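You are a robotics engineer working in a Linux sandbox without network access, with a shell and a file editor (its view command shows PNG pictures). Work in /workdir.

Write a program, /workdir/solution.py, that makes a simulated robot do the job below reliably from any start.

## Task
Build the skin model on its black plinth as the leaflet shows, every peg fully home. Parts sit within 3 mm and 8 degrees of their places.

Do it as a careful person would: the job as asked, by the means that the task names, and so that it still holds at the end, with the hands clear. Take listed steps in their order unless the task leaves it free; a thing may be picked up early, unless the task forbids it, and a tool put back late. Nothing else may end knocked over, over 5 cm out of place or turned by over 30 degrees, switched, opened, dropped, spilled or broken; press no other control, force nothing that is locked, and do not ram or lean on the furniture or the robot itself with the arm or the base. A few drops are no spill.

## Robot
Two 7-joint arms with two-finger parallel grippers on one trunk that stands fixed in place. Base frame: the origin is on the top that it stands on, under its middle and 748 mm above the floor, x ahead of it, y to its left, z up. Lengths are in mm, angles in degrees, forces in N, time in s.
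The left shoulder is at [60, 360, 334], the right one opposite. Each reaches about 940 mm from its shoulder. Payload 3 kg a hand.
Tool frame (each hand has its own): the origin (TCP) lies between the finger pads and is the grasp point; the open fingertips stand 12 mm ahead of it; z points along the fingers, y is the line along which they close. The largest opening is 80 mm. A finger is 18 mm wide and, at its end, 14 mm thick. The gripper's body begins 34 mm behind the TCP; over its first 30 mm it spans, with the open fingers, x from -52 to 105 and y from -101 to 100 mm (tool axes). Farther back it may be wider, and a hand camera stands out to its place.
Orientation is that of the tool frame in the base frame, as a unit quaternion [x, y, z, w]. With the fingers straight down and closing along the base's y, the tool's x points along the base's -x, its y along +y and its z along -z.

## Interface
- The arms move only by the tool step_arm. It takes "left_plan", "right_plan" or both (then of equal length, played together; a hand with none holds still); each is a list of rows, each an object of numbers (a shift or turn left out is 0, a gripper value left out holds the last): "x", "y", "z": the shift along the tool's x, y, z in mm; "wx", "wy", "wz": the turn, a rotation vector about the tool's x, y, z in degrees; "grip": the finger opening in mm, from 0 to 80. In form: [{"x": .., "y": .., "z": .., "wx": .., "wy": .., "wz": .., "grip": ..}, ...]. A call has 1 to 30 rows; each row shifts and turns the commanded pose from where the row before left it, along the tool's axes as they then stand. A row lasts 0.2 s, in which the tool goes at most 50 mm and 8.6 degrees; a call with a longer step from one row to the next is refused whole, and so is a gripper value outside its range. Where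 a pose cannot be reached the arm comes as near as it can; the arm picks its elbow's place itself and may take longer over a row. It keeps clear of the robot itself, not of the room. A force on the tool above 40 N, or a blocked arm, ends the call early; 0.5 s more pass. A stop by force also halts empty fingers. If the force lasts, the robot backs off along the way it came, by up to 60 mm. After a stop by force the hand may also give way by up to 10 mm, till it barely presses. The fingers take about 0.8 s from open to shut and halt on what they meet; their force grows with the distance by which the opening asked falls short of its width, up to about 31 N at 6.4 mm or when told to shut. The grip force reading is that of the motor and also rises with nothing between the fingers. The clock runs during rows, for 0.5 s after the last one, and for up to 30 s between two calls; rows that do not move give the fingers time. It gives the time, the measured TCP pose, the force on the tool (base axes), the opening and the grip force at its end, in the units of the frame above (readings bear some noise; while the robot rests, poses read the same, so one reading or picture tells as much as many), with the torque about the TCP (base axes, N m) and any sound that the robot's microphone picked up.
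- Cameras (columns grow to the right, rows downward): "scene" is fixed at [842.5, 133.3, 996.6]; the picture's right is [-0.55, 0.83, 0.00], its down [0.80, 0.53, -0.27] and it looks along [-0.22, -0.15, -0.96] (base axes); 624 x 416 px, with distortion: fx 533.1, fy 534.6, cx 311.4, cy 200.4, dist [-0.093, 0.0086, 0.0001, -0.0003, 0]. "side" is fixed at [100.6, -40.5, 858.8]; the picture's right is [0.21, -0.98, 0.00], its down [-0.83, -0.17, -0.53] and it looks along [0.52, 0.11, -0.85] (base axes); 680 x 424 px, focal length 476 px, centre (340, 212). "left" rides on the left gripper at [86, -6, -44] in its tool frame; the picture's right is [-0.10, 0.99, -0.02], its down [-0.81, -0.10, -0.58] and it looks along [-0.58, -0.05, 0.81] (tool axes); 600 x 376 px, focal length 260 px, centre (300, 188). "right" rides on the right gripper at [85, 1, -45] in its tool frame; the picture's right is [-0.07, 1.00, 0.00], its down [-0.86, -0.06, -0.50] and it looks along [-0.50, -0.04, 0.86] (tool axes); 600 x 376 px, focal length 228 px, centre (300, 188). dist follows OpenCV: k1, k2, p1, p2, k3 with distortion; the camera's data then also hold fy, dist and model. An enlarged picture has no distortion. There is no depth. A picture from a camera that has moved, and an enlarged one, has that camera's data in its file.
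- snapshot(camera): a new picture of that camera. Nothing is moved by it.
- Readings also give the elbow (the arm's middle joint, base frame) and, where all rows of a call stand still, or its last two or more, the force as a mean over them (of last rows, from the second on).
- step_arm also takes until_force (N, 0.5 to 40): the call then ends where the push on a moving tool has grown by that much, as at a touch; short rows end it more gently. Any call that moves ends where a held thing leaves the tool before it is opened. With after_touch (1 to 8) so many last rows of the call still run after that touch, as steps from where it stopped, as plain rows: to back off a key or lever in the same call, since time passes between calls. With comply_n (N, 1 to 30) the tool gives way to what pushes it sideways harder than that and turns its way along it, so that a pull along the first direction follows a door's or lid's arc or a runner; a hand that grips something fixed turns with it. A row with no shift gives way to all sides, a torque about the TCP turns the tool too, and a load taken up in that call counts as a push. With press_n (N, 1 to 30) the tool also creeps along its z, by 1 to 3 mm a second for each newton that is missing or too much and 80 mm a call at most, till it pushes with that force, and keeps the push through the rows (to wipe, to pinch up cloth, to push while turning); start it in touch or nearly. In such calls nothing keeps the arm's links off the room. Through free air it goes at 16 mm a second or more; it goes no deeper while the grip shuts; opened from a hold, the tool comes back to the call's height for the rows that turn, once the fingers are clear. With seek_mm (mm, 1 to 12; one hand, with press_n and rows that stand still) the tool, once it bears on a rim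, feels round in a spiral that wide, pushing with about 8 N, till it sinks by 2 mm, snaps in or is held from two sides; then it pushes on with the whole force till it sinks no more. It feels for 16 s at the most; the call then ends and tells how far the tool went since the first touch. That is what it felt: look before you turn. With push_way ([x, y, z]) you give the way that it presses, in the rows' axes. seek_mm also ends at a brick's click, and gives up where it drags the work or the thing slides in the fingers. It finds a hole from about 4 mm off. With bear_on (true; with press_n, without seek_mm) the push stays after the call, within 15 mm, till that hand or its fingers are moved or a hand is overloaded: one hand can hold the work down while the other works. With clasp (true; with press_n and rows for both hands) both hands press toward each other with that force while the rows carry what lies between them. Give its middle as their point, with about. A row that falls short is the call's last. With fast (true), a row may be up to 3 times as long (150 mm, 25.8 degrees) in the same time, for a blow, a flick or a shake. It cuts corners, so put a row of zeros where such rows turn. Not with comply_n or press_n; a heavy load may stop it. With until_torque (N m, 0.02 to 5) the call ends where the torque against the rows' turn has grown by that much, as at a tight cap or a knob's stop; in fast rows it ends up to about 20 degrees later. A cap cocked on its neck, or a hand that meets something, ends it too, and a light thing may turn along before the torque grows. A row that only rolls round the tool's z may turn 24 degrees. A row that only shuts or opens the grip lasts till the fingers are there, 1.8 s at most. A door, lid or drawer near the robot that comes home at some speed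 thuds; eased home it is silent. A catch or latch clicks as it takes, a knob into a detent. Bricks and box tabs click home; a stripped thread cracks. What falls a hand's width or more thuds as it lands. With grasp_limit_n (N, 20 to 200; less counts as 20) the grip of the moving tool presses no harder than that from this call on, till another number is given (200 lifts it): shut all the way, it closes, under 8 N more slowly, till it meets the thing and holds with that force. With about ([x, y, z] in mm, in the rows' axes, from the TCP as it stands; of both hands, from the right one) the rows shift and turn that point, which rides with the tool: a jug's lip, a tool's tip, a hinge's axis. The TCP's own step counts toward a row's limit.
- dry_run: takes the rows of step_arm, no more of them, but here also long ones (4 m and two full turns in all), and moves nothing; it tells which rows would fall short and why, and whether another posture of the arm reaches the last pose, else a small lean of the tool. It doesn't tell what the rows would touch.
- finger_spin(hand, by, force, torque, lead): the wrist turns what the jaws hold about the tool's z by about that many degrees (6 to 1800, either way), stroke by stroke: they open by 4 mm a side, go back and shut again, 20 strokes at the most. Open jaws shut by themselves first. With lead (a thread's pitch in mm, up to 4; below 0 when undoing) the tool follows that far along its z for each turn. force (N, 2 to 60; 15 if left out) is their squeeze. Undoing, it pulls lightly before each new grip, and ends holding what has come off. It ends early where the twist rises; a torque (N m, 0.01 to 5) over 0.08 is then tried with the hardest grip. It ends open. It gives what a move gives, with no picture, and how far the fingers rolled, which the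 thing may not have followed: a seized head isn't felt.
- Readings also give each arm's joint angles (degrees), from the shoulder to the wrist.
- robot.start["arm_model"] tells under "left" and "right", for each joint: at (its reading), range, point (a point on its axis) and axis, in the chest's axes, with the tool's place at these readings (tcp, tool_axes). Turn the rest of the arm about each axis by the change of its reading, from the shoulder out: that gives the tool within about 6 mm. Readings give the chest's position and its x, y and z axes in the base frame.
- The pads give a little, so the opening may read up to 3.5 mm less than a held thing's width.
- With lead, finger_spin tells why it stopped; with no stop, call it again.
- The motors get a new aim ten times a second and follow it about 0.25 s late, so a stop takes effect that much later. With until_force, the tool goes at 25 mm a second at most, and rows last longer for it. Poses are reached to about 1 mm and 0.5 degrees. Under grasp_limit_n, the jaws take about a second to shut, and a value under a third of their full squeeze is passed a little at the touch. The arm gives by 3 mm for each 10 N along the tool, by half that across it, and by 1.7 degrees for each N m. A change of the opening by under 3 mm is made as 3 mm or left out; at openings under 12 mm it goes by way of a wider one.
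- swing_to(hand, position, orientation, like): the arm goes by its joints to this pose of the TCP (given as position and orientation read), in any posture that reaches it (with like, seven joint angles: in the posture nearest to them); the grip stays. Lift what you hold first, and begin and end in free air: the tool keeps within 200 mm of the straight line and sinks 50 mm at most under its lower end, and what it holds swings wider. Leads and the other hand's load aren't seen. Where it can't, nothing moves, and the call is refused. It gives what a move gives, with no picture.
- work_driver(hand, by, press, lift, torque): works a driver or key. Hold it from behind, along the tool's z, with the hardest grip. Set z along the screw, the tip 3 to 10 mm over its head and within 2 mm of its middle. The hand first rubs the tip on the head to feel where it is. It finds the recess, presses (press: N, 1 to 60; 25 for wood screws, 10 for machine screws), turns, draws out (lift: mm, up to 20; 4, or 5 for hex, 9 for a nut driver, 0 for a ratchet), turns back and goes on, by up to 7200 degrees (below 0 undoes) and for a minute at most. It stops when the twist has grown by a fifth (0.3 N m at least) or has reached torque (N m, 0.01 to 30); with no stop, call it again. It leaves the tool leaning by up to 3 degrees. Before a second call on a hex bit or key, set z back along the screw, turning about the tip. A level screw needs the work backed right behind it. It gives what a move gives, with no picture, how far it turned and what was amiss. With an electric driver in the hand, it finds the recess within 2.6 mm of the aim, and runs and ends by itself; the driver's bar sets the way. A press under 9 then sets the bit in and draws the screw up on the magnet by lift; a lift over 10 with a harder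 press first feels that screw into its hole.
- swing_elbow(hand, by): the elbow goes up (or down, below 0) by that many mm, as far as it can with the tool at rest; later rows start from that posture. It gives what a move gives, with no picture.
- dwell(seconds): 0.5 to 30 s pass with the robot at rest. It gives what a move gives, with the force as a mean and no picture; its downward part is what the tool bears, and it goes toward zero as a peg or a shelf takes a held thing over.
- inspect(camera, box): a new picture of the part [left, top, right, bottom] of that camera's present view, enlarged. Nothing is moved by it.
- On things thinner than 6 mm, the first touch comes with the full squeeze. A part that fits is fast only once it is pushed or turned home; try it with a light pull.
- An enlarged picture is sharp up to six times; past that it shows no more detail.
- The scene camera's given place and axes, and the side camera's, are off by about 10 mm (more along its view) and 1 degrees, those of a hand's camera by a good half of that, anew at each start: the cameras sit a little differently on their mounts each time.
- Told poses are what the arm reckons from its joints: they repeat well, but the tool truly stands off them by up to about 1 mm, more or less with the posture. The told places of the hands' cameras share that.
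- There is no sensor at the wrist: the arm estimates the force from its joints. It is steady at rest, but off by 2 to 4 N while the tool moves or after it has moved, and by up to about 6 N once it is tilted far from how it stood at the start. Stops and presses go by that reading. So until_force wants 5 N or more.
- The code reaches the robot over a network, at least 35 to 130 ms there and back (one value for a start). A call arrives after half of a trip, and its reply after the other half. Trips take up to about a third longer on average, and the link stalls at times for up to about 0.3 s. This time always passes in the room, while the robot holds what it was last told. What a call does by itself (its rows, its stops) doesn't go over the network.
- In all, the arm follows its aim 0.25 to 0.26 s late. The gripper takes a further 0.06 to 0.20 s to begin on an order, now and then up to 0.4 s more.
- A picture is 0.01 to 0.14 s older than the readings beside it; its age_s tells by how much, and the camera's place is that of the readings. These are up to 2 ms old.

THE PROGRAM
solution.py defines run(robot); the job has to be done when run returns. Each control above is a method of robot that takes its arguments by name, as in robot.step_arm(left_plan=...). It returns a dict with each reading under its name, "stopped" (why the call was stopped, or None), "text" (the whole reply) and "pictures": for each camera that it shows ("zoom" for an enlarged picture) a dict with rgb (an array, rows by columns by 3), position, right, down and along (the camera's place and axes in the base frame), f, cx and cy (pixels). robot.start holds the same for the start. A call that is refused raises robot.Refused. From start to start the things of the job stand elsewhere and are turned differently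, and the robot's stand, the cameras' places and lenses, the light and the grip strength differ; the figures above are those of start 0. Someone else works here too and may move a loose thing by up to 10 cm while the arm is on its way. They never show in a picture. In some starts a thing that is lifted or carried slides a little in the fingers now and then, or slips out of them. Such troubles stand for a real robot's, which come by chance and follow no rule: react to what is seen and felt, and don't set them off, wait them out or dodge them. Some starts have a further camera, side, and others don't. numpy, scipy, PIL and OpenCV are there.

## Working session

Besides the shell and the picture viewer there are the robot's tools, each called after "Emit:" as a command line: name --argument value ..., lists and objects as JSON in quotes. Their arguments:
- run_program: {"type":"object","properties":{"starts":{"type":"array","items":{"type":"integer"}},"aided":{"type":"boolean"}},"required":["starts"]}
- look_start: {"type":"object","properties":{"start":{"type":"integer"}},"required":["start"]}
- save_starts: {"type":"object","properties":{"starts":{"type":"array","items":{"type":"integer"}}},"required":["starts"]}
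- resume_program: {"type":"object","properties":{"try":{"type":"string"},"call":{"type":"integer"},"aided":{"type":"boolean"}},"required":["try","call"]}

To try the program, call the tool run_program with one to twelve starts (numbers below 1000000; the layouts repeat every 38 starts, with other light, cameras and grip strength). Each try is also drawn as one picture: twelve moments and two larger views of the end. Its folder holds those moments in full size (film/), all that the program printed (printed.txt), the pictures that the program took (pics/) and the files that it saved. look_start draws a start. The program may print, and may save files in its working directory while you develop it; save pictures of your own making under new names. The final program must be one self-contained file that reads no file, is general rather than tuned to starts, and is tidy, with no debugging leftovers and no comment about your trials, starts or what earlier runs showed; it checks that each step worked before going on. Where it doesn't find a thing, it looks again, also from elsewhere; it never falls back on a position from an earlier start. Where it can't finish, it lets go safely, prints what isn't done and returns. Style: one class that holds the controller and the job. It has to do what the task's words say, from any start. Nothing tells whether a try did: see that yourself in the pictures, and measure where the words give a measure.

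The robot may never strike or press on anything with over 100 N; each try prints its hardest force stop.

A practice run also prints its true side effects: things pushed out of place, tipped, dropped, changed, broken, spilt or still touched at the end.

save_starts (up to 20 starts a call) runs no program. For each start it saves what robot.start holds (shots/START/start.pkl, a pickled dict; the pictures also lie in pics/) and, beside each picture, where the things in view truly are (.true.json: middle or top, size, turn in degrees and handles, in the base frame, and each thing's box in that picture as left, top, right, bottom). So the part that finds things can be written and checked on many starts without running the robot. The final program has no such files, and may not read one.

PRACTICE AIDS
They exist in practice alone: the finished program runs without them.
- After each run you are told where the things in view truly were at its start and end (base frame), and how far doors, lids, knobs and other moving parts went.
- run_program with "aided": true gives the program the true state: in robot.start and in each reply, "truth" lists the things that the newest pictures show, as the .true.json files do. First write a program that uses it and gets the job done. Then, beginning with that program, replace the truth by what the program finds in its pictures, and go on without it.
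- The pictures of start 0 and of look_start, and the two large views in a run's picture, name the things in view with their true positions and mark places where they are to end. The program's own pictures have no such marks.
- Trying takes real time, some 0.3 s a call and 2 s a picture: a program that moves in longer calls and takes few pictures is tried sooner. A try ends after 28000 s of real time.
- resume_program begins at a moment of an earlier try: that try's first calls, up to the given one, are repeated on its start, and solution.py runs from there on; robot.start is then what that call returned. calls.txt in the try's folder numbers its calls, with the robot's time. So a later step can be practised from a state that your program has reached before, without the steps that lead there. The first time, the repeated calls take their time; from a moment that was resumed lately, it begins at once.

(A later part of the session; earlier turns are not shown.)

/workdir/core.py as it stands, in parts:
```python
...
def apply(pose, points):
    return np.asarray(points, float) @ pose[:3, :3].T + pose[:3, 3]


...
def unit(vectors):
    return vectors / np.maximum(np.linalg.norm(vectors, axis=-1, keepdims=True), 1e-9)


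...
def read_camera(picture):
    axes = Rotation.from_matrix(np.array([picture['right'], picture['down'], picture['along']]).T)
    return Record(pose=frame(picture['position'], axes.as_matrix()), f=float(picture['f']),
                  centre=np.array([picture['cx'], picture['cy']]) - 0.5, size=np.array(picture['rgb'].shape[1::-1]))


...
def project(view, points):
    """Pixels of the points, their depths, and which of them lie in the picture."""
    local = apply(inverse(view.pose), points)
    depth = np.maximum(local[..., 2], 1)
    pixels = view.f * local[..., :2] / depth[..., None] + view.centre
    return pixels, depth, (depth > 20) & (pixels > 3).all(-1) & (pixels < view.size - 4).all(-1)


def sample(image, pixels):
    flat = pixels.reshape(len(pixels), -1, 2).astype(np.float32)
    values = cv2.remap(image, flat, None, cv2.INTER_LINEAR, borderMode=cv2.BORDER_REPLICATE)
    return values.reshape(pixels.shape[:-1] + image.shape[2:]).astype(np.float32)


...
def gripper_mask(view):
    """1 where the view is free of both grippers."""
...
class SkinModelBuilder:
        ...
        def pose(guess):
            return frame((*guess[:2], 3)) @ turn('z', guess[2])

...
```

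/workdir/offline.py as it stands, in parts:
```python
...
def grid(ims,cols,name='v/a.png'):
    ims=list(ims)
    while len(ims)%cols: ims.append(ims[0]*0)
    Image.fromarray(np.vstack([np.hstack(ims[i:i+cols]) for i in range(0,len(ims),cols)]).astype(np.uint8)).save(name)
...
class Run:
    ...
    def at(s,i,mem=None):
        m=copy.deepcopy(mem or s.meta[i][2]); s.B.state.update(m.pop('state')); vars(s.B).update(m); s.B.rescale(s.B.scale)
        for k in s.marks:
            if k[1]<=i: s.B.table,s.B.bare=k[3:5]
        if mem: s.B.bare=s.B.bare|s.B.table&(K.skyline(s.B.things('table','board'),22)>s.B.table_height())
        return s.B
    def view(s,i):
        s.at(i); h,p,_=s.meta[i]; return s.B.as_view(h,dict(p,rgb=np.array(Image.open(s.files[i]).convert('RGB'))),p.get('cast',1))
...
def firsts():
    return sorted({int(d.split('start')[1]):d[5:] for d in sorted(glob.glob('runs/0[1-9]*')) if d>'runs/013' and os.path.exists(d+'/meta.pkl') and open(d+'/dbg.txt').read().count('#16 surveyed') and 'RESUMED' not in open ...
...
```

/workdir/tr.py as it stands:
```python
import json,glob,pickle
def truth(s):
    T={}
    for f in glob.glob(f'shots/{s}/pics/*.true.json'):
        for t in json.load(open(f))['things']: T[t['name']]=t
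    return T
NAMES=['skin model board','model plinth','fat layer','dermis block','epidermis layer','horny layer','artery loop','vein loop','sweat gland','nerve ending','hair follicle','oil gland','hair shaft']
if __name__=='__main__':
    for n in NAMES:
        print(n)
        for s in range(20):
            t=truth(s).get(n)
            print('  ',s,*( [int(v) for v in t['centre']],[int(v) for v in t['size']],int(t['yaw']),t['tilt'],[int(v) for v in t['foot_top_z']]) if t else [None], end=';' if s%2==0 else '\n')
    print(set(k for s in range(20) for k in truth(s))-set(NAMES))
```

```bash
cd /workdir; cat src/35_parts.py src/40_class.py
```

```text
# ---------------------------------------------------------------- what the leaflet shows

# Each part has a seat on its host, into which it sinks by `entry`.  `twins` are the turns that leave
# it the same, `flips` those that nearly do, `rests` the ways it can lie and `spares` the holders that
# take it.  A hold is the fingers' turn about the part, their place along and up it, and its width there.
UPRIGHT = np.eye(4)


def layer(title, host, seat, height, width, hold, by_stud=()):
    places = (0, -18, 18, -36, 36, -50, 50) + (-70, 70) * (height < 20)
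    return Record(title=title, host=host, seat=seat, entry=8, height=height, round=False, twins=[UPRIGHT],
                  flips=[UPRIGHT] + [turn(axis, 180) for axis in 'xyz'], rests=[UPRIGHT, turn('x', 90)], spares=[],
                  holds=[(roll, x, hold, width) for x in places for roll in (0, 180)] + list(by_stud))


def vessel(title, x):
    return Record(title=title, host='fat', seat=(x, -14, 16), entry=12, height=71, round=False,
                  twins=[UPRIGHT, turn('z', 180)], flips=[UPRIGHT, turn('x', 180)], spares=HOLDERS[3:5],
                  rests=[UPRIGHT, turn('x', 93), turn('y', 93)], holds=[(0, 0, 64, 7), (90, 0, 54, 27)])


def spindle(title, host, seat, entry, height, hold, width, spares, flips=()):
    return Record(title=title, host=host, seat=seat, entry=entry, height=height, round=True,
                  twins=[turn('z', angle) for angle in range(0, 360, 15)], flips=[UPRIGHT, *flips],
                  rests=[UPRIGHT, turn('x', 92)], spares=spares, holds=[(0, 0, hold, width)])


PARTS = {
    'fat': layer('fat layer', 'plinth', (0, 0, 18), 28, 58, 21),
    'vein': vessel('vein loop', -45),
    'artery': vessel('artery loop', -95),
    'nerve': spindle('nerve ending', 'fat', (98, -14, 16), 12, 59, 45, 16.5, HOLDERS[:3]),
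    'sweat': spindle('sweat gland', 'fat', (55, -14, 16), 12, 84, 72, 6, HOLDERS[:3]),
    'follicle': spindle('hair follicle', 'fat', (8, -14, 16), 12, 78, 68, 12, HOLDERS[:3], [turn('x', 180)]),
    'oil': spindle('oil gland', 'follicle', (0, 0, 48), 30, 14, 15, 25, []),
    'hair': spindle('hair shaft', 'follicle', (0, 0, 48), 30, 95, 72, 5, HOLDERS[5:],
                    [frame((0, 0, z)) @ turn('x', angle) for z in range(-30, 31, 10) for angle in (0, 180)]),
    'dermis': layer('dermis block', 'fat', (0, 15, 28), 60, 28, 58),
    'epidermis': layer('epidermis layer', 'dermis', (0, 0, 60), 16, 28, 16,
                       [(roll, -10, 29.5, 7.8) for roll in range(0, 360, 15)]),
    'horny': layer('horny layer', 'epidermis', (-40, 0, 16), 12, 28, 14.5),
}
LAYERS = ('fat', 'dermis', 'epidermis', 'horny')
SEARCH_ORDER = ('dermis', 'fat', 'epidermis', 'horny', 'vein', 'artery', 'sweat', 'follicle', 'oil', 'hair', 'nerve')


# ---------------------------------------------------------------- the job

SWING_HEIGHT = 250      # over the table, for the lowest point of a hand that swings
CARRY_ROOM = {name: 20 if name in LAYERS else 14 for name in PARTS}     # kept between a load and all else
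HANDOVER_ROOM = 70      # from which a hand reaches for what the other holds
PITCHES = (0, 12, -12, 25, -25, 45, -45, -52, -60, 62, 70, -75, 78, 90, -90)
ROUNDS = 25             # of looking over the table and building on
TRIES = 2               # with one and the same hold on a part
PARKING = {hand: frame((400, 540 * SIDE[hand], 330)) @ fingers_down(0) for hand in HANDS}
# The left camera's places when it surveys the table, with the hand's yaw and pitch; the right mirrors them.
SURVEY = [((430, 380, 320), 0, 18), ((570, 400, 300), 10, 40), ((520, 570, 330), -90, -5), ((710, 380, 320), -150, 8),
          ((720, 130, 320), -170, 10), ((540, 150, 340), -90, 25), ((360, 130, 350), 0, -20), ((520, 60, 320), 45, 5)]


class Setback(Exception):
    """A step did not go as planned."""


class SkinModelBuilder:
    def __init__(self, robot):
        self.robot = robot
        self.state = dict(robot.start)
        self.rng = np.random.default_rng(0)
        chest = frame(self.state['chest position'], np.array(self.state['chest axes']).T)
        self.arms = {hand: read_arm(robot.start['arm_model'][hand], chest) for hand in HANDS}
        self.parked = {hand: gripper(PARKING[hand], 80) + limb(arm, postures(arm, [PARKING[hand]])[0])
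                       for hand, arm in self.arms.items()}
        self.cameras, self.cast = {}, {}    # enlarged pictures have a colour cast of their own
        for hand in HANDS:
            plain = robot.snapshot(camera=hand)['pictures'][hand]
            self.cameras[hand] = read_camera(plain)
            (left, top), (right, bottom) = (self.cameras[hand].size * [[1], [7]] // 8).tolist()
            enlarged = robot.inspect(camera=hand, box=[left, top, right, bottom])['pictures']['zoom']
            self.cast[hand] = np.mean(enlarged['rgb'], (0, 1)) / np.mean(plain['rgb'][top:bottom, left:right], (0, 1))
        self.mounts = {hand: inverse(self.tool(hand)) @ self.cameras[hand].pose for hand in HANDS}
        self.mount_error = {hand: np.eye(4) for hand in HANDS}
        self.white = {hand: np.full(3, 140.0) for hand in HANDS}
        self.scale, self.shapes = 1.0, dict(SHAPES, leaflet=LEAFLET, table=TABLE)
        self.poses = {}
        self.table = self.bare = None       # which grid cells lie on the table, and which hold nothing unknown
        self.failures = []                  # the hands' stations in steps that went wrong
        self.load = None                    # the part being held: its name, the hand and its pose in the tool

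    def tool(self, hand):
        return frame(self.state[hand + '_position'], Rotation.from_quat(self.state[hand + '_orientation']).as_matrix())

    def gap(self, hand):
        return self.state[hand + '_finger_gap']

    def joints(self, hand):
        return np.array(self.state[hand + '_joint angles'], float)

    def body(self, hand):
        return gripper(self.tool(hand), self.gap(hand)) + limb(self.arms[hand], self.joints(hand))[FOREARM]

    def thing(self, name):
        return [(self.shapes[name], self.poses[name])]

    def things(self, *but):
        return [(self.shapes[name], pose) for name, pose in self.poses.items() if name not in but]

    def without(self, name):
        return {other: pose for other, pose in self.poses.items() if other != name}

    def middle(self, name):
        return apply(self.poses[name], self.shapes[name].middle)

    def table_height(self):
        return self.poses['table'][2, 3]

    def inland(self):
        """For each grid cell, how far it lies from the table's edge."""
        return ndimage.distance_transform_edt(ndimage.binary_fill_holes(ndimage.binary_closing(self.bare, iterations=7))) * CELL

    def open_ground(self, name):
        """For each grid cell, how much room the other things would leave round a part there."""
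        heights = np.maximum(skyline(self.things(name), 0), skyline(self.thing('leaflet'), 60))
        return ndimage.distance_transform_edt(heights < self.table_height() + 10) * CELL

    def seat(self, name):
        part = PARTS[name]
        return Record(host=part.host, pose=frame(np.multiply(part.seat, self.scale)), entry=part.entry * self.scale)

    def holder_seats(self, name):
        return [Record(host='holders', pose=frame(np.multiply((x, y, 2), self.scale)), entry=(z - 2) * self.scale)
                for x, y, z in PARTS[name].spares[::-1]]

    def open_seats(self, name):
        return [seat for seat in [self.seat(name), *self.holder_seats(name)] if self.is_built(seat.host)]

    def is_seated(self, name, seat, slack=0):
        offset = inverse(self.poses[seat.host] @ seat.pose) @ self.poses[name]
        corners = self.shapes[name].corners
        sole = apply(offset, corners[corners[:, 2] < 0.1])
        straight = PARTS[name].round or min(separation(twin, offset)[1] for twin in PARTS[name].twins) < 6
        home = sole[:, 2].max() < 1 + seat.entry / 10 + slack
        return straight and home and offset[2, 2] > 0.993 and np.hypot(*offset[:2, 3]) < 4.5

    def is_built(self, name):
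        """Whether a part is home in the model; true as well for all that is no part."""
        return name not in PARTS or name in self.poses and self.is_built(PARTS[name].host) and self.is_seated(name, self.seat(name))

    def unbuilt(self):
        return [name for name in PARTS if not self.is_built(name)]
```

```bash
cd /workdir; cat src/50_seeing.py | head -c 29500
```

```text
    # ------------------------------------------------------------ measuring in pictures

    def camera_at(self, hand, tool):
        """The hand's camera as it stands with the tool at this pose."""
        return Record(**dict(vars(self.cameras[hand]), pose=tool @ self.mounts[hand] @ self.mount_error[hand]))

    def look(self, hand, points=None):
        """Takes a picture: the whole view, or the part of it that shows these points."""
        if points is None:
            return self.as_view(hand, self.robot.snapshot(camera=hand)['pictures'][hand])
        camera = self.camera_at(hand, self.tool(hand))
        pixels = np.clip(project(camera, points)[0], 0, camera.size)
        half = camera.size / 2 * np.clip(((np.ptp(pixels, axis=0) + 20) / camera.size).max(), 1 / 6, 1)
        centre = np.clip((pixels.min(0) + pixels.max(0)) / 2, half, camera.size - half)
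        corners = np.r_[centre - half, centre + half].round().astype(int).tolist()
        return self.as_view(hand, self.robot.inspect(camera=hand, box=corners)['pictures']['zoom'], self.cast[hand])

    def as_view(self, hand, picture, cast=1):
        view = read_camera(picture)
        view.pose = view.pose @ self.mount_error[hand]
        view.hand, view.rgb = hand, np.ascontiguousarray(picture['rgb'], np.uint8)
        view.screens = gripper(self.tool(hand), self.gap(hand)) + self.body(OTHER[hand])
        develop(view, self.white[hand] * cast)
        return view

    def rescale(self, scale):
        self.scale = scale
        self.shapes.update({name: scaled(shape, scale) for name, shape in SHAPES.items()})

    def edges_of(self, view, name, span):
        return match_edges(view, name, self.shapes[name], self.poses[name], self.things(name, 'board', 'table'), span)

    def fit(self, views, loose, spans, fixed=(), shake=0.01, calibrate=False):
        """Moves things so that their edges meet those in the views, seeking ever less widely.

        `loose` gives each thing's uncertainty: (mm, degrees), or six values and the frame that they
        hold in.  `fixed` things only steady the views, each of which may be off by `shake` mm.
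        With `calibrate`, the cameras' mounts and the kit's scale are fitted as well.
        """
        spreads, axes = [], {}
        for name, spread in loose.items():
            own_frame = np.ndim(spread[1]) == 2
            axes[name] = spread[1] if own_frame else frame(self.middle(name))
            spreads.append(spread[0] if own_frame else np.repeat(spread, 3))
        spreads += [np.repeat([shake, shake / 6], 3)] * len(views)
        spreads += [np.repeat([8, 1] if calibrate else [1e-4, 1e-5], 3)] * 2
        spreads = (np.array(spreads) * np.repeat([1, np.pi / 180], 3)).ravel()
        spreads = np.r_[spreads, [0.3] * 2 * len(views), 0.05 if calibrate else 1e-7]
        slots = {key: slice(6 * i, 6 * i + 6) for i, key in enumerate([*loose, *range(len(views)), *HANDS])}
        moved = np.zeros(len(spreads))

        for span in spans:
            rows, matches = [], []
            for (i, view), name in itertools.product(enumerate(views), [*loose, *fixed]):
                match = self.edges_of(view, name, span if name in loose else min(span, 3))
                if match is not None:
                    row = np.zeros((len(match.points), len(spreads)))
                    if name in loose:
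                        row[:, slots[name]] = effect(match, axes[name])
                        row[:, -2 * i - 2] = match.rim      # its size in a picture says little of its distance
                        row[:, -2 * i - 3] = ((match.points - self.middle(name)) * match.across).sum(1) * 2 / self.shapes[name].radius
                    row[:, slots[i]] = row[:, slots[view.hand]] = -effect(match, view.pose)
                    row[:, -1] = ((match.points - self.poses[name][:3, 3]) * match.across).sum(1)
                    rows.append(row * spreads)
                    matches.append((match.offset, match.strength, np.hypot(0.15, 0.4 * match.pixel)))
            if not rows:
                return
            rows, (offset, strength, noise) = np.vstack(rows), np.hstack(matches)
            noise, step = np.hypot(noise, span / 5), np.zeros(len(spreads))
            for slack in (3, 2, 1.3, 1.3):
                weight = 0.25 * strength / noise ** 2 / (1 + ((offset - rows @ step) / (slack * noise)) ** 2) ** 2
                step = np.linalg.solve((rows.T * weight) @ rows + np.eye(len(step)), rows.T @ (weight * offset) - moved)
            moved += step
            change = {key: nudged(np.eye(4), (step * spreads)[slot], np.zeros(3)) for key, slot in slots.items()}
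            for name in loose:
                self.poses[name] = axes[name] @ change[name] @ inverse(axes[name]) @ self.poses[name]
            for i, view in enumerate(views):
                view.pose = view.pose @ change[view.hand] @ change[i]
            if calibrate:
                self.mount_error = {hand: self.mount_error[hand] @ change[hand] for hand in HANDS}
                self.rescale(self.scale * (1 + step[-1] * spreads[-1]))

    def snap(self, views, name, spread, axes, span):
        """Moves a part to wherever within `span` mm its edges meet the most of those in the views.
        `spread` is its uncertainty along and about the given axes."""
        matches = [match for match in (self.edges_of(view, name, span) for view in views) if match]
        if not matches:
            return
        spread = np.array(spread) * np.repeat([1, np.pi / 180], 3)
        effects = np.vstack([effect(match, axes) * spread / match.stride[:, None] for match in matches])
        some = self.rng.permutation(len(effects))[:900]
        effects, profiles = effects[some], np.vstack([match.profile for match in matches])[some]
        stride, results = np.median(np.concatenate([match.stride for match in matches])), []
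        for start in range(4):
            step = self.rng.normal(size=6) * 0.5 * bool(start)
            for blur in (span / 5, span / 10, 0.6):
                table = ndimage.gaussian_filter1d(profiles, max(blur / stride, 0.8), axis=1, mode='constant')
                for way in np.vstack([np.eye(6), unit(self.rng.normal(size=(8, 6)) ** 3), np.eye(6)]):
                    steps = step + np.outer(np.r_[0, self.rng.normal(size=12) / 6, self.rng.uniform(-2, 2, 24)], way)
                    columns = np.clip(steps @ effects.T + PROFILE + 1.5, 0, 2 * PROFILE + 2).astype(int)
                    merits = table[np.arange(len(table)), columns].sum(1) * (1 - 0.004 * (steps ** 2).sum(1))
                    step = steps[merits.argmax()]
            results.append((merits.max(), step))
        step = max(results, key=lambda result: result[0])[1] * spread
        self.poses[name] = axes @ nudged(np.eye(4), step, np.zeros(3)) @ inverse(axes) @ self.poses[name]

    def evidence(self, views, name):
        """How many of a thing's edge points the views should show, the share of them that they do show, the
        same for those that run across its length, and the share of its surface that has its colour."""
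        found, crosswise, coloured = [[]], [[]], [[]]
        for view in views:
            match = self.edges_of(view, name, 1.5)
            if match is not None:
                found.append(match.strength * np.exp(-(match.offset / np.hypot(0.6, 0.7 * match.pixel)) ** 4))
                crosswise.append((match.across @ self.poses[name][:3, 0]) ** 2)
                inner = apply(self.poses[name], self.shapes[name].inner)
                inner = inner[in_sight(view, inner, self.things(name, 'board', 'table'))]
                if len(inner) and name in COLOURS:
                    coloured.append(sample(colour_mask(view, name), project(view, inner)[0]) / 255)
        found, crosswise, coloured = map(np.concatenate, (found, crosswise, coloured))
        return Record(count=len(found), edges=found.sum() / (len(found) + 3), colour=coloured.sum() / (len(coloured) + 1),
                      ends=(found @ crosswise + 1.5) / (crosswise.sum() + 2))

    def has_slid(self, views, name):
        """Whether a layer lies further along its own length than it is thought to."""
        return name in LAYERS and self.evidence(views, name).ends < 0.45

    # ------------------------------------------------------------ finding things

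    def guess_board(self, views):
        """The rough pose and scale of the blue board with the dark plinth on it."""
        blue, dark = agreement(views, 'board', [3])[0], agreement(views, 'plinth', [18])[0]
        patch = ndimage.binary_opening(blue > 0.45, iterations=2)
        labels, count = ndimage.label(ndimage.binary_dilation(patch, iterations=12))
        if not count:
            raise Setback('the board is not to be seen')
        patch &= labels == np.bincount(labels[patch]).argmax()
        centre, size, yaw = cv2.minAreaRect(grid_points(np.argwhere(patch), 0)[:, :2].astype(np.float32))
        spots = self.rng.uniform(SHAPES['board'].low, SHAPES['board'].high, (20000, 3))
        on_plinth = (abs(spots - PLINTH_PLACE) < SHAPES['plinth'].high).all(1)

        def pose(guess):
            return frame((*guess[:2], 3)) @ turn('z', guess[2])

        def merit(guess):
            points = apply(pose(guess), spots * guess[3])
            return np.where(on_plinth, 2 * look_up(dark, points) - 0.8, look_up(blue, points) - 0.35).sum() * guess[3] ** 2

        best = np.array([*centre, (yaw + 90 * (size[0] < size[1])) % 180, 0.96])
        for step in np.geomspace(25, 1, 300):
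            best = max(best, best + self.rng.normal(size=4) * step * (1, 1, 0.1, 0.002), key=merit)
        return pose(best), best[3]

    def find_board(self, views):
        """Balances the colours on the table, finds board and plinth and calibrates on them."""
        bare = box(np.arange(350, 650, 15), np.r_[-600:-380:15, 390:610:15], (0,))
        for hand in HANDS:
            own = [view for view in views if view.hand == hand]
            shades = [sample(view.rgb, project(view, bare)[0])[in_sight(view, bare, [])] for view in own]
            self.white[hand] = np.median(np.vstack(shades), axis=0)
            for view in own:
                develop(view, self.white[hand])
        board, scale = self.guess_board(views)
        self.rescale(scale)
        self.poses.update(board=board)
        self.fit(views, {'board': ((20, 20, 10, 0.3, 0.3, 3), board)}, (20, 14, 10, 7), calibrate=True)
        board = self.poses['board']
        self.poses.update(holders=board, plinth=board @ frame(PLINTH_PLACE * self.scale))
        self.calibrate(views, ('board', 'holders', 'plinth'), (9, 7, 5, 3, 2, 1))
        if min(self.evidence(views, name).edges for name in ('holders', 'plinth')) < 0.4:
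            raise Setback('the plinth is not to be seen')

    def calibrate(self, views, names, spans):
        level = ((5, 5, 5, 0.1, 0.1, 2), self.poses['plinth'])
        loose = {name: level if name in ('board', 'holders', 'plinth') else (3, 3) for name in names}
        self.fit(views, loose, spans, calibrate=True)
        self.poses['table'] = frame((0, 0, self.poses['plinth'][2, 3] + self.shapes['board'].low[2]))

    def follow_board(self, views):
        """Locates board and plinth anew, as both may slide; what is built goes with the plinth."""
        riders = {name: inverse(self.poses['plinth']) @ self.poses[name] for name in PARTS if self.is_built(name)}
        loose = {name: ((7, 7, 0.05, 0.01, 0.01, 2), frame(self.middle(name))) for name in ('board', 'holders', 'plinth')}
        for name, (spread, axes) in loose.items():
            self.snap(views, name, spread, axes, 14)
        self.fit(views, loose, (2, 1), shake=0.6)
        self.poses.update({name: self.poses['plinth'] @ pose for name, pose in riders.items()})

    def find_leaflet(self, views):
        """Finds the leaflet, which leans behind the board, so as to keep clear of it."""
        points = triangulated_features(views) - (0, 0, self.table_height())
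        behind = apply(inverse(self.poses['board']), points)[:, 1] > 130
        points = points[behind & (points[:, 0] > 40) & (abs(points[:, 2] - 140) < 125) & (abs(points[:, 1]) < 450)]
        best = (20, None)
        for yaw in np.arange(-35, 35, 0.5):
            x, y, z = apply(turn('z', -yaw), points).T
            foot = x + z * 150 / 266
            on_sheet = abs(foot - np.median(foot)) < 3 if len(foot) else foot
            if on_sheet.sum() > best[0]:
                place = np.median(foot[on_sheet]), np.percentile(y[on_sheet], (0.5, 99.5)).mean(), self.table_height()
                best = on_sheet.sum(), turn('z', yaw) @ frame(place)
        if best[1] is None:
            raise Setback('the leaflet is not to be seen')
        self.poses['leaflet'] = best[1]

    def map_table(self, views):
        """Marks the table's extent, and the cells on it that are bare."""
        bare = sum(agreement(views, name, [self.table_height() + 3])[0] for name in ('table', 'board')) > 0.55
        labels, _ = ndimage.label(ndimage.binary_closing(ndimage.binary_opening(bare, iterations=3), iterations=5))
        cells = np.argwhere(labels == np.bincount(labels[labels > 0]).argmax())[:, ::-1].astype(np.int32)
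        self.table = cv2.fillConvexPoly(np.zeros(bare.shape, np.uint8), cv2.convexHull(cells), 1) > 0
        self.bare = self.table & ndimage.binary_closing(bare, iterations=1)

    def colour_volume(self, views, name):
        """Where over the table the views agree on the part's colour, outside all known things."""
        heights = np.arange(GRID_ORIGIN[2], 125, CELL)
        volume = agreement(views, name, heights, self.table)
        volume *= volume * ndimage.binary_dilation(self.table, iterations=4)
        for level, height in zip(volume, heights):
            cells = np.argwhere(level > 0.12)
            points = grid_points(cells, height)
            for other, pose in self.without(name).items():
                shape, local = self.shapes[other], apply(inverse(pose), points)
                margin = {'leaflet': 6, 'board': 0, 'table': -1}.get(other, 1.5)
                near = np.flatnonzero(((local > shape.low - 6) & (local < shape.high + 6)).all(1))
                level[tuple(cells[near[depth_outside(shape, local[near]) < margin]].T)] = 0
        return volume

    def guess_by_colour(self, volume, shape, rest):
        """Merits, middles and rotations near `rest` with which the shape would fill the coloured space."""
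        probes = np.vstack([shape.inner, shape.halo]) - shape.middle
        signs = np.r_[np.full(len(shape.inner), 1 / len(shape.inner)), np.full(len(shape.halo), -1 / len(shape.halo))]

        def climb(guess, shift, lean, spin):
            steps = self.rng.normal(size=(70, 6)) * np.r_[shift, shift, shift / 2, np.radians([lean, lean, spin])]
            steps[:, :3] += np.outer(self.rng.normal(size=70) * shift * shape.radius / 30, guess[2][:, shape.size.argmax()])
            steps[0] = 0
            places, rotations = guess[1] + steps[:, :3], Rotation.from_rotvec(steps[:, 3:]).as_matrix() @ guess[2]
            points = probes @ np.swapaxes(rotations, 1, 2) + places[:, None]
            fill = ndimage.map_coordinates(volume, ((points - GRID_ORIGIN) / CELL).T[::-1], order=1).T @ signs
            return fill.max(), places[fill.argmax()], rotations[fill.argmax()]

        *sides, height = np.ptp(apply(rest, shape.corners), axis=0) / CELL
        mass = ndimage.uniform_filter(volume ** 2, (int(height), *[int(max(sides) / 2) + 2] * 2), mode='constant')
        heap = ndimage.gaussian_filter(mass.max(0), max(sides) / 5)
        peaks = np.argwhere((heap == ndimage.maximum_filter(heap, 9)) & (heap > max(0.02 * heap.max(), 1e-4)))
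        for y, x in sorted(peaks, key=lambda cell: -heap[tuple(cell)])[:10]:
            level = np.average(np.arange(len(volume)), weights=mass[:, y, x] ** 2 + 1e-12)
            place = np.array([x, y, level]) * CELL + GRID_ORIGIN
            starts = [climb((0, place, (turn('z', yaw) @ rest)[:3, :3]), max(sides) / 6 + 2, 3, 8) for yaw in range(0, 360, 20)]
            for guess in sorted(starts, key=lambda g: -g[0])[:3]:
                for size in (6, 5, 4, 4, 3, 3, 2, 2, 1.5, 1):
                    guess = climb(guess, size, *[min(size * 70 / shape.radius, 10)] * 2)
                yield guess

    def guess_by_outline(self, views, volume, rest):
        """The same for the nerve ending, whose colour hardly differs from the table's."""
        bulb = NERVE_OUTLINE[NERVE_OUTLINE[:, 1].argmax(), 0] * self.scale
        lying, heights = rest[2, 2] < 0.5, np.arange(len(volume)) * CELL + GRID_ORIGIN[2]
        places = np.vstack([grid_points(np.argwhere(level > 0.5), height) for level, height in zip(volume, heights)
                            if abs(height - self.table_height() - (17 if lying else 50)) < 19])
        for yaw in range(0, 360, 15 if lying else 360):
            rotation = (turn('z', yaw) @ rest)[:3, :3]
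            some = places[self.rng.random(len(places)) < (0.4 if lying else 1)]
            merits = outline_match(views, NERVE_OUTLINE * self.scale - (bulb, 0), some, rotation[:, 2])
            for i in np.argsort(-merits)[:20 if lying else 300]:
                yield merits[i], some[i] + rotation @ (self.shapes['nerve'].middle - (0, 0, bulb)), rotation

    def likely_poses(self, views, name):
        """Distinct poses that a part may have: those in the holes that take it, then a few for each way it can rest."""
        yield [self.poses[seat.host] @ seat.pose for seat in self.open_seats(name)]
        shape, volume = self.shapes[name], self.colour_volume(views, name)
        for rest in PARTS[name].rests:
            guesses = self.guess_by_outline(views, volume, rest) if name == 'nerve' else self.guess_by_colour(volume, shape, rest)
            guesses, poses = sorted(guesses, key=lambda guess: -guess[0]), []
            for merit, place, rotation in guesses:
                pose = frame(place, rotation) @ frame(-shape.middle)
                apart = (depth_outside(shape, apply(inverse(other) @ pose, shape.corners)).max() for other in poses)
                if merit > 0.4 * guesses[0][0] and len(poses) < 8 and min(apart, default=99) > 3 + shape.radius / 8:
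                    poses.append(pose)
            yield poses

    def credibility(self, views, name, colourless=0.35):
        """How well the views bear out a part's pose, from 0 to 1; `colourless` is the most that edges alone earn."""
        seen = self.evidence(views, name)
        return seen.edges * min(1, seen.colour + colourless) * min(1, seen.count / 80)

    def trails_on(self, views, name):
        """How clearly a part's colour goes on past its ends, as that of a lead would, from 0 to 1."""
        shape, offsets = self.shapes[name], [np.arange(-6, 7, 1.5)] * 3
        offsets[shape.size.argmax()] = np.array([-1, 1]) * (shape.size.max() / 2 + 12)
        points = apply(self.poses[name], shape.middle + box(*offsets))
        seen = [in_sight(view, points, self.things()) for view in views]
        coloured = [sample(colour_mask(view, name), project(view, points)[0]) / 255 for view in views]
        return (np.multiply(seen, coloured).sum(0) / (np.sum(seen, axis=0) + 0.5)).max() ** 2

    def could_rest(self, name):
        """Whether a part's pose lets it lie on something, without sinking in or standing on its tip."""
        pose, others = self.poses[name], self.things(name, 'leaflet')
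        inner = apply(pose, self.shapes[name].inner)
        buried = sum(depth_outside(other, apply(inverse(place), inner)) < -1.5 for other, place in others)
        on_tip = pose[2, 2] < -0.9 and bool(PARTS[name].spares)
        sunk = np.mean(buried > 0) > 0.6 or height_range(self.thing(name))[0] < self.table_height() - 4
        return clearance(self.thing(name), others) < 4 and not sunk and not on_tip

    def pin_down(self, views, name):
        """Fits a part whose pose is known only roughly."""
        shape, size = self.shapes[name], self.shapes[name].size
        spread = np.r_[2 + size / 14, np.minimum(700 / np.sqrt(size @ size - size ** 2), 14)]
        for span in (spread[:3].max() + 3, 6):
            self.snap(views, name, spread, self.poses[name] @ frame(shape.middle), span)
        self.fit(views, {name: (3, 5)}, (2, 1.5, 1))

    def turn_right_way(self, views, name):
        """Of the poses that give a part nearly the same outline, takes the one whose details show."""
        centre, found = frame((0, 0, PARTS[name].height * self.scale / 2)), self.poses[name]
        options = []
        for flip in [None] + PARTS[name].flips:
            if flip is not None:
                self.poses[name] = squared(found, centre[:3, 3]) @ centre @ flip @ inverse(centre)
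                self.pin_down(views, name)
            seen = self.evidence(views, name)
            options.append((self.could_rest(name), (seen.edges - 0.45) * seen.count, self.poses[name]))
        self.poses[name] = max(options, key=lambda option: option[:2])[2]

    def detect(self, views, name):
        """Seeks a part anywhere in the views; tells whether it was found."""
        best = (0.4, None)
        for guesses in self.likely_poses(views, name):
            fitted = []
            for guess in guesses:
                self.poses[name] = guess
                self.pin_down(views, name)
                fitted.append((self.credibility(views, name), self.poses[name]))
            for merit, pose in sorted(fitted, key=lambda option: -option[0])[:3]:
                if merit > max(0.25, best[0] - 0.2):
                    self.poses[name] = pose
                    pegged = any(self.is_seated(name, seat, 4) for seat in self.open_seats(name))
                    if not pegged:
                        self.turn_right_way(views, name)
                    merit = self.credibility(views, name) * (1.15 if pegged else 1 - 0.5 * self.trails_on(views, name))
                    option = merit * self.could_rest(name), self.poses[name]
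                    best = max(best, option, key=lambda option: option[0])
            if best[0] > 0.7:
                break
        self.poses.pop(name, None)
        if best[1] is not None:
            self.poses[name] = best[1]
        return name in self.poses
```

```bash
cd /workdir; sed -n 70,120p offline.py; ls runs | tail -40 | tr '\n' ' '
```

```text
        if mem: s.B.bare=s.B.bare|s.B.table&(K.skyline(s.B.things('table','board'),22)>s.B.table_height())
        return s.B
    def view(s,i):
        s.at(i); h,p,_=s.meta[i]; return s.B.as_view(h,dict(p,rgb=np.array(Image.open(s.files[i]).convert('RGB'))),p.get('cast',1))
    def views(s,a,b):
        V=[s.view(i) for i in range(a,b)]; return s.at(a),V
def remeasure(R,i,name,seat=None):
    V=[R.view(i),R.view(i+1)]; B=R.at(i); it=iter(V); B.look=lambda *a: next(it); seat=seat or B.seat(name); p=B.poses[name]
    try: B.measure(name,seat,None)
    except K.Setback as e: print(e)
    del B.look
    d=lambda a,b:np.r_[(K.inverse(a)@b)[:3,3],np.degrees(K.rotation_between(K.UPRIGHT,K.inverse(a)@b))].round(1)
    print(i,name,d(p,B.poses[name]),d(B.poses[seat.host]@seat.pose,B.poses[name]),'%.2f'%B.credibility(V,name))
    return B,V
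import re
def meas_list(R):
    out=[]; name=None
    for l in open(R.d+'/dbg.txt'):
        m=re.search(r'PLAN (\w+)->(\w+)',l)
        if m: name,host=m.groups()
        m=re.search(r'#(\d+) +meas',l)
        if m and host!='holders': out.append((name,int(m.group(1))-2))
    return out
def first(d):
    R=Run(d); V=[R.view(i) for i in range(16)]; B=R.at(16,R.marks[0][2])
    for v in V: v.pose=v.pose@B.mount_error[v.hand]; K.develop(v,B.white[v.hand])
    return B,V
def firsts():
    return sorted({int(d.split('start')[1]):d[5:] for d in sorted(glob.glob('runs/0[1-9]*')) if d>'runs/013' and os.path.exists(d+'/meta.pkl') and open(d+'/dbg.txt').read().count('#16 surveyed') and 'RESUMED' not in open(d+'/dbg.txt').read()}.items())
def topview(B,c,extra=(),r=170,k=1.2):
    im=np.zeros((int(2*r*k),)*2+(3,),np.uint8); px=lambda p:np.int32(np.c_[c[1]-p[:,1]+r,c[0]-p[:,0]+r]*k)
    cv2.fillConvexPoly(im,cv2.convexHull(px(K.grid_points(np.argwhere(B.table),0))),(200,200,200))
    col={'board':(130,160,190),'holders':(250,250,250),'plinth':(40,40,40),'fat':(220,200,40),'dermis':(230,150,150),'epidermis':(190,110,70),'horny':(220,190,140),'artery':(220,20,20),'vein':(30,60,220),'nerve':(255,255,220),'sweat':(20,170,80),'follicle':(150,70,190),'oil':(240,140,0),'hair':(0,0,0),'leaflet':(160,160,160)}
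    def pieces(sh,P):
        pts=sh.skin; h=np.maximum.reduceat(pts@sh.planes[:,:3].T+sh.planes[:,3],sh.starts,axis=-1)
        return [cv2.convexHull(px(K.apply(P,pts[m<.05]))) for m in h.T if (m<.05).any()]
    for n in col:
        if n in B.poses:
            for h in pieces(B.shapes[n],B.poses[n]): cv2.fillConvexPoly(im,h,col[n]); cv2.polylines(im,[h],True,tuple(int(v*.7) for v in col[n]))
    for sh,P in extra:
        for h in pieces(sh,P)[:1]: cv2.polylines(im,[h],True,(255,0,255))
    return im
def marked(s):
    d,i=s.split(':'); R=Run(d); m=[m for m in R.marks if m[1]<=int(i)][-1]; return R.at(min(m[1],len(R.meta)),m[2])
018_start15 018_start16 018_start17 018_start18 018_start19 018_start3 018_start9 019_start10 019_start12 019_start14 019_start15 019_start19 019_start20 019_start21 019_start22 019_start23 020_start24 020_start25 020_start26 020_start27 020_start38 020_start45 020_start50 020_start54 021_start44 021_start48 021_start53 021_start60 021_start62 021_start63 021_start64 021_start76 022_start101 022_start114 022_start56 022_start82 022_start83 022_start88 022_start92 022_start98 
```

```bash
cd /workdir; cat > a.py <<'E'
from offline import *
ims=[]
for s,d in firsts():
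    if s<38: continue
    R=Run(d); B=R.at(16,R.marks[0][2]); L=B.poses['leaflet']; me=B.mount_error
    u,w=np.meshgrid(np.linspace(-220,220,380),np.linspace(1,0,260))
    P=K.apply(L,np.dstack([-150*w,u,266*w]))
    best=None
    for i in range(len(R.meta)):
        h,p,_=R.meta[i]
        if p['f']>400: continue
        v=K.read_camera(dict(p,rgb=np.zeros((376,600,3)))); v.pose=v.pose@me[h]
        px,dep,ok=K.project(v,P[::20,::20]); a=cv2.contourArea(cv2.convexHull(px[ok].astype(np.float32))) if ok.mean()>.9 else 0
        if best is None or a>best[0]: best=(a,i,v)
    im=K.sample(np.array(Image.open(R.files[best[1]]).convert('RGB')),K.project(best[2],P)[0]).astype(np.uint8).copy()
    cv2.putText(im,str(s),(330,20),0,.6,(255,0,0),2); ims.append(im)
grid(ims[-16:],4); print(len(ims))
E
python3 a.py
```

```text
20
```

View /workdir/v/a.png

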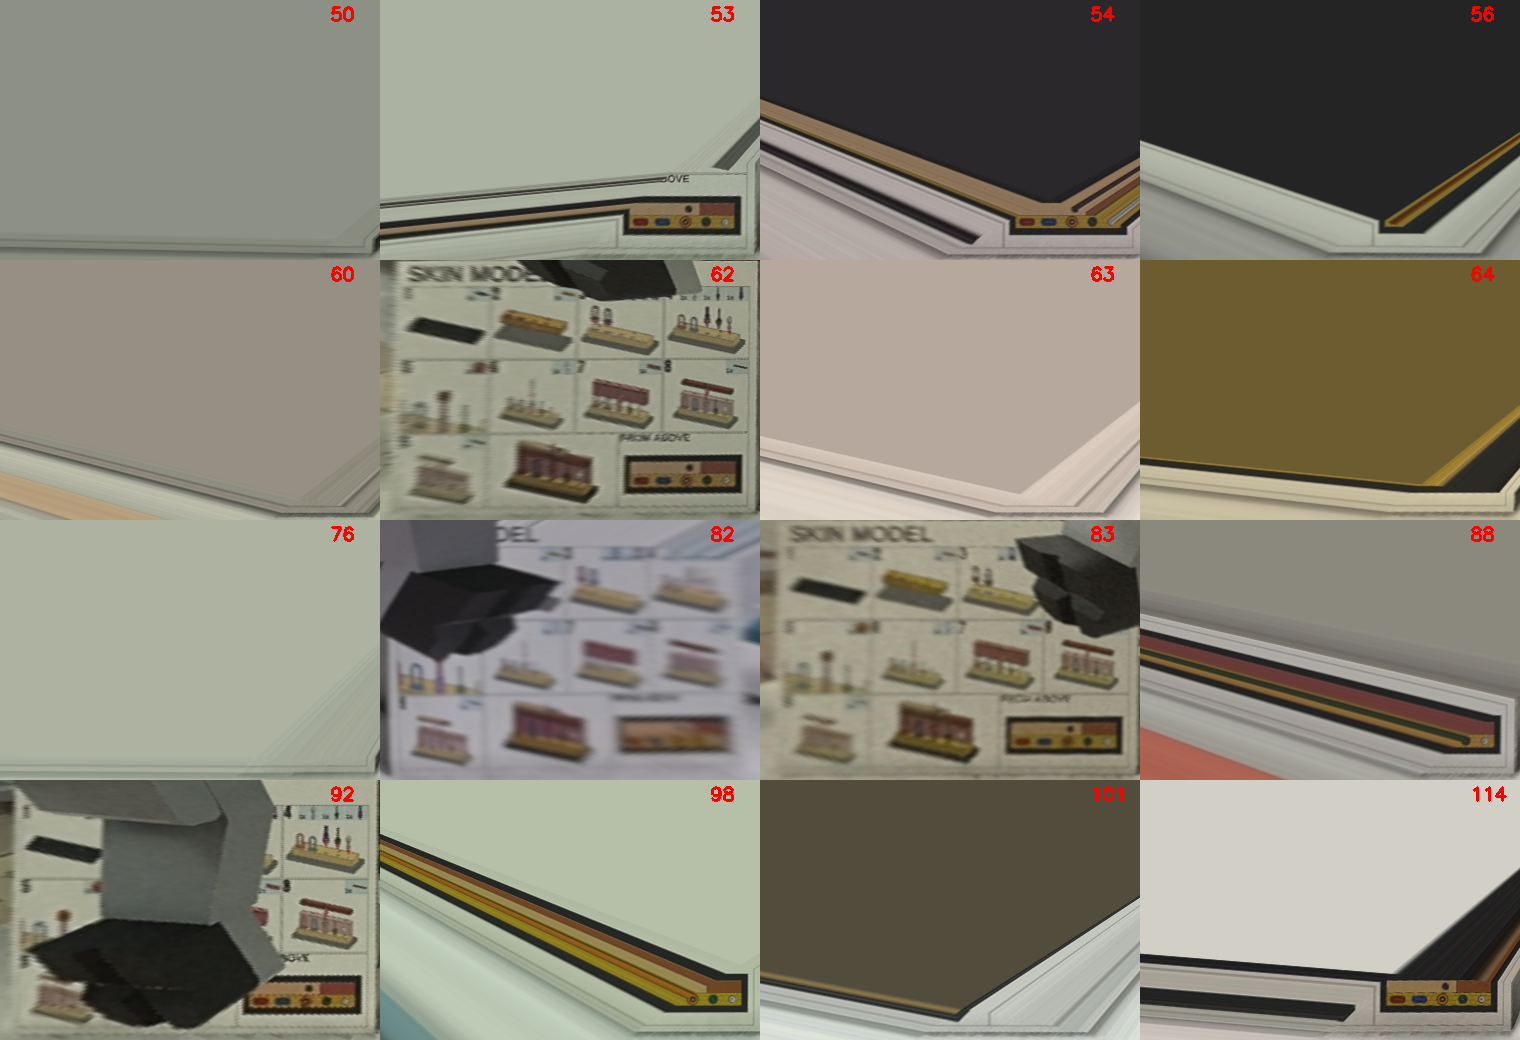

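```bash
cd /workdir; cat > a.py <<'E'
from offline import *
ims=[]
for s,d in firsts():
    R=Run(d); B=R.at(16,R.marks[0][2]); L=B.poses['leaflet']; me=dict(B.mount_error)
    u,w=np.meshgrid(np.linspace(-220,220,320),np.linspace(1,0,200))
    P=K.apply(L,np.dstack([-150*w,u,266*w])); n=L[:3,:3]@K.unit(np.array([266,0,150.]))
    im=np.zeros(P.shape); best=np.zeros(P.shape[:2])
    for i in range(16):
        v=R.view(i); v.pose=v.pose@me[v.hand]
        px,dep,ok=K.project(v,P); ok&=K.sample(cv2.erode(K.gripper_mask(v),np.ones((15,15))),px)>.5
        q=abs((v.pose[:3,3]-P)@n)/dep**3*ok; m=q>best
        im[m]=K.sample(v.rgb,px)[m]; best[m]=q[m]
    im=np.clip(im*200/np.percentile(im,70,axis=(0,1)),0,255).astype(np.uint8)
    cv2.putText(im,str(s),(280,16),0,.5,(255,0,0),2); ims.append(im)
grid(ims[:25],5); grid(ims[25:],5,'v/b.png'); print(len(ims))
E
python3 a.py
```

```text
47
```

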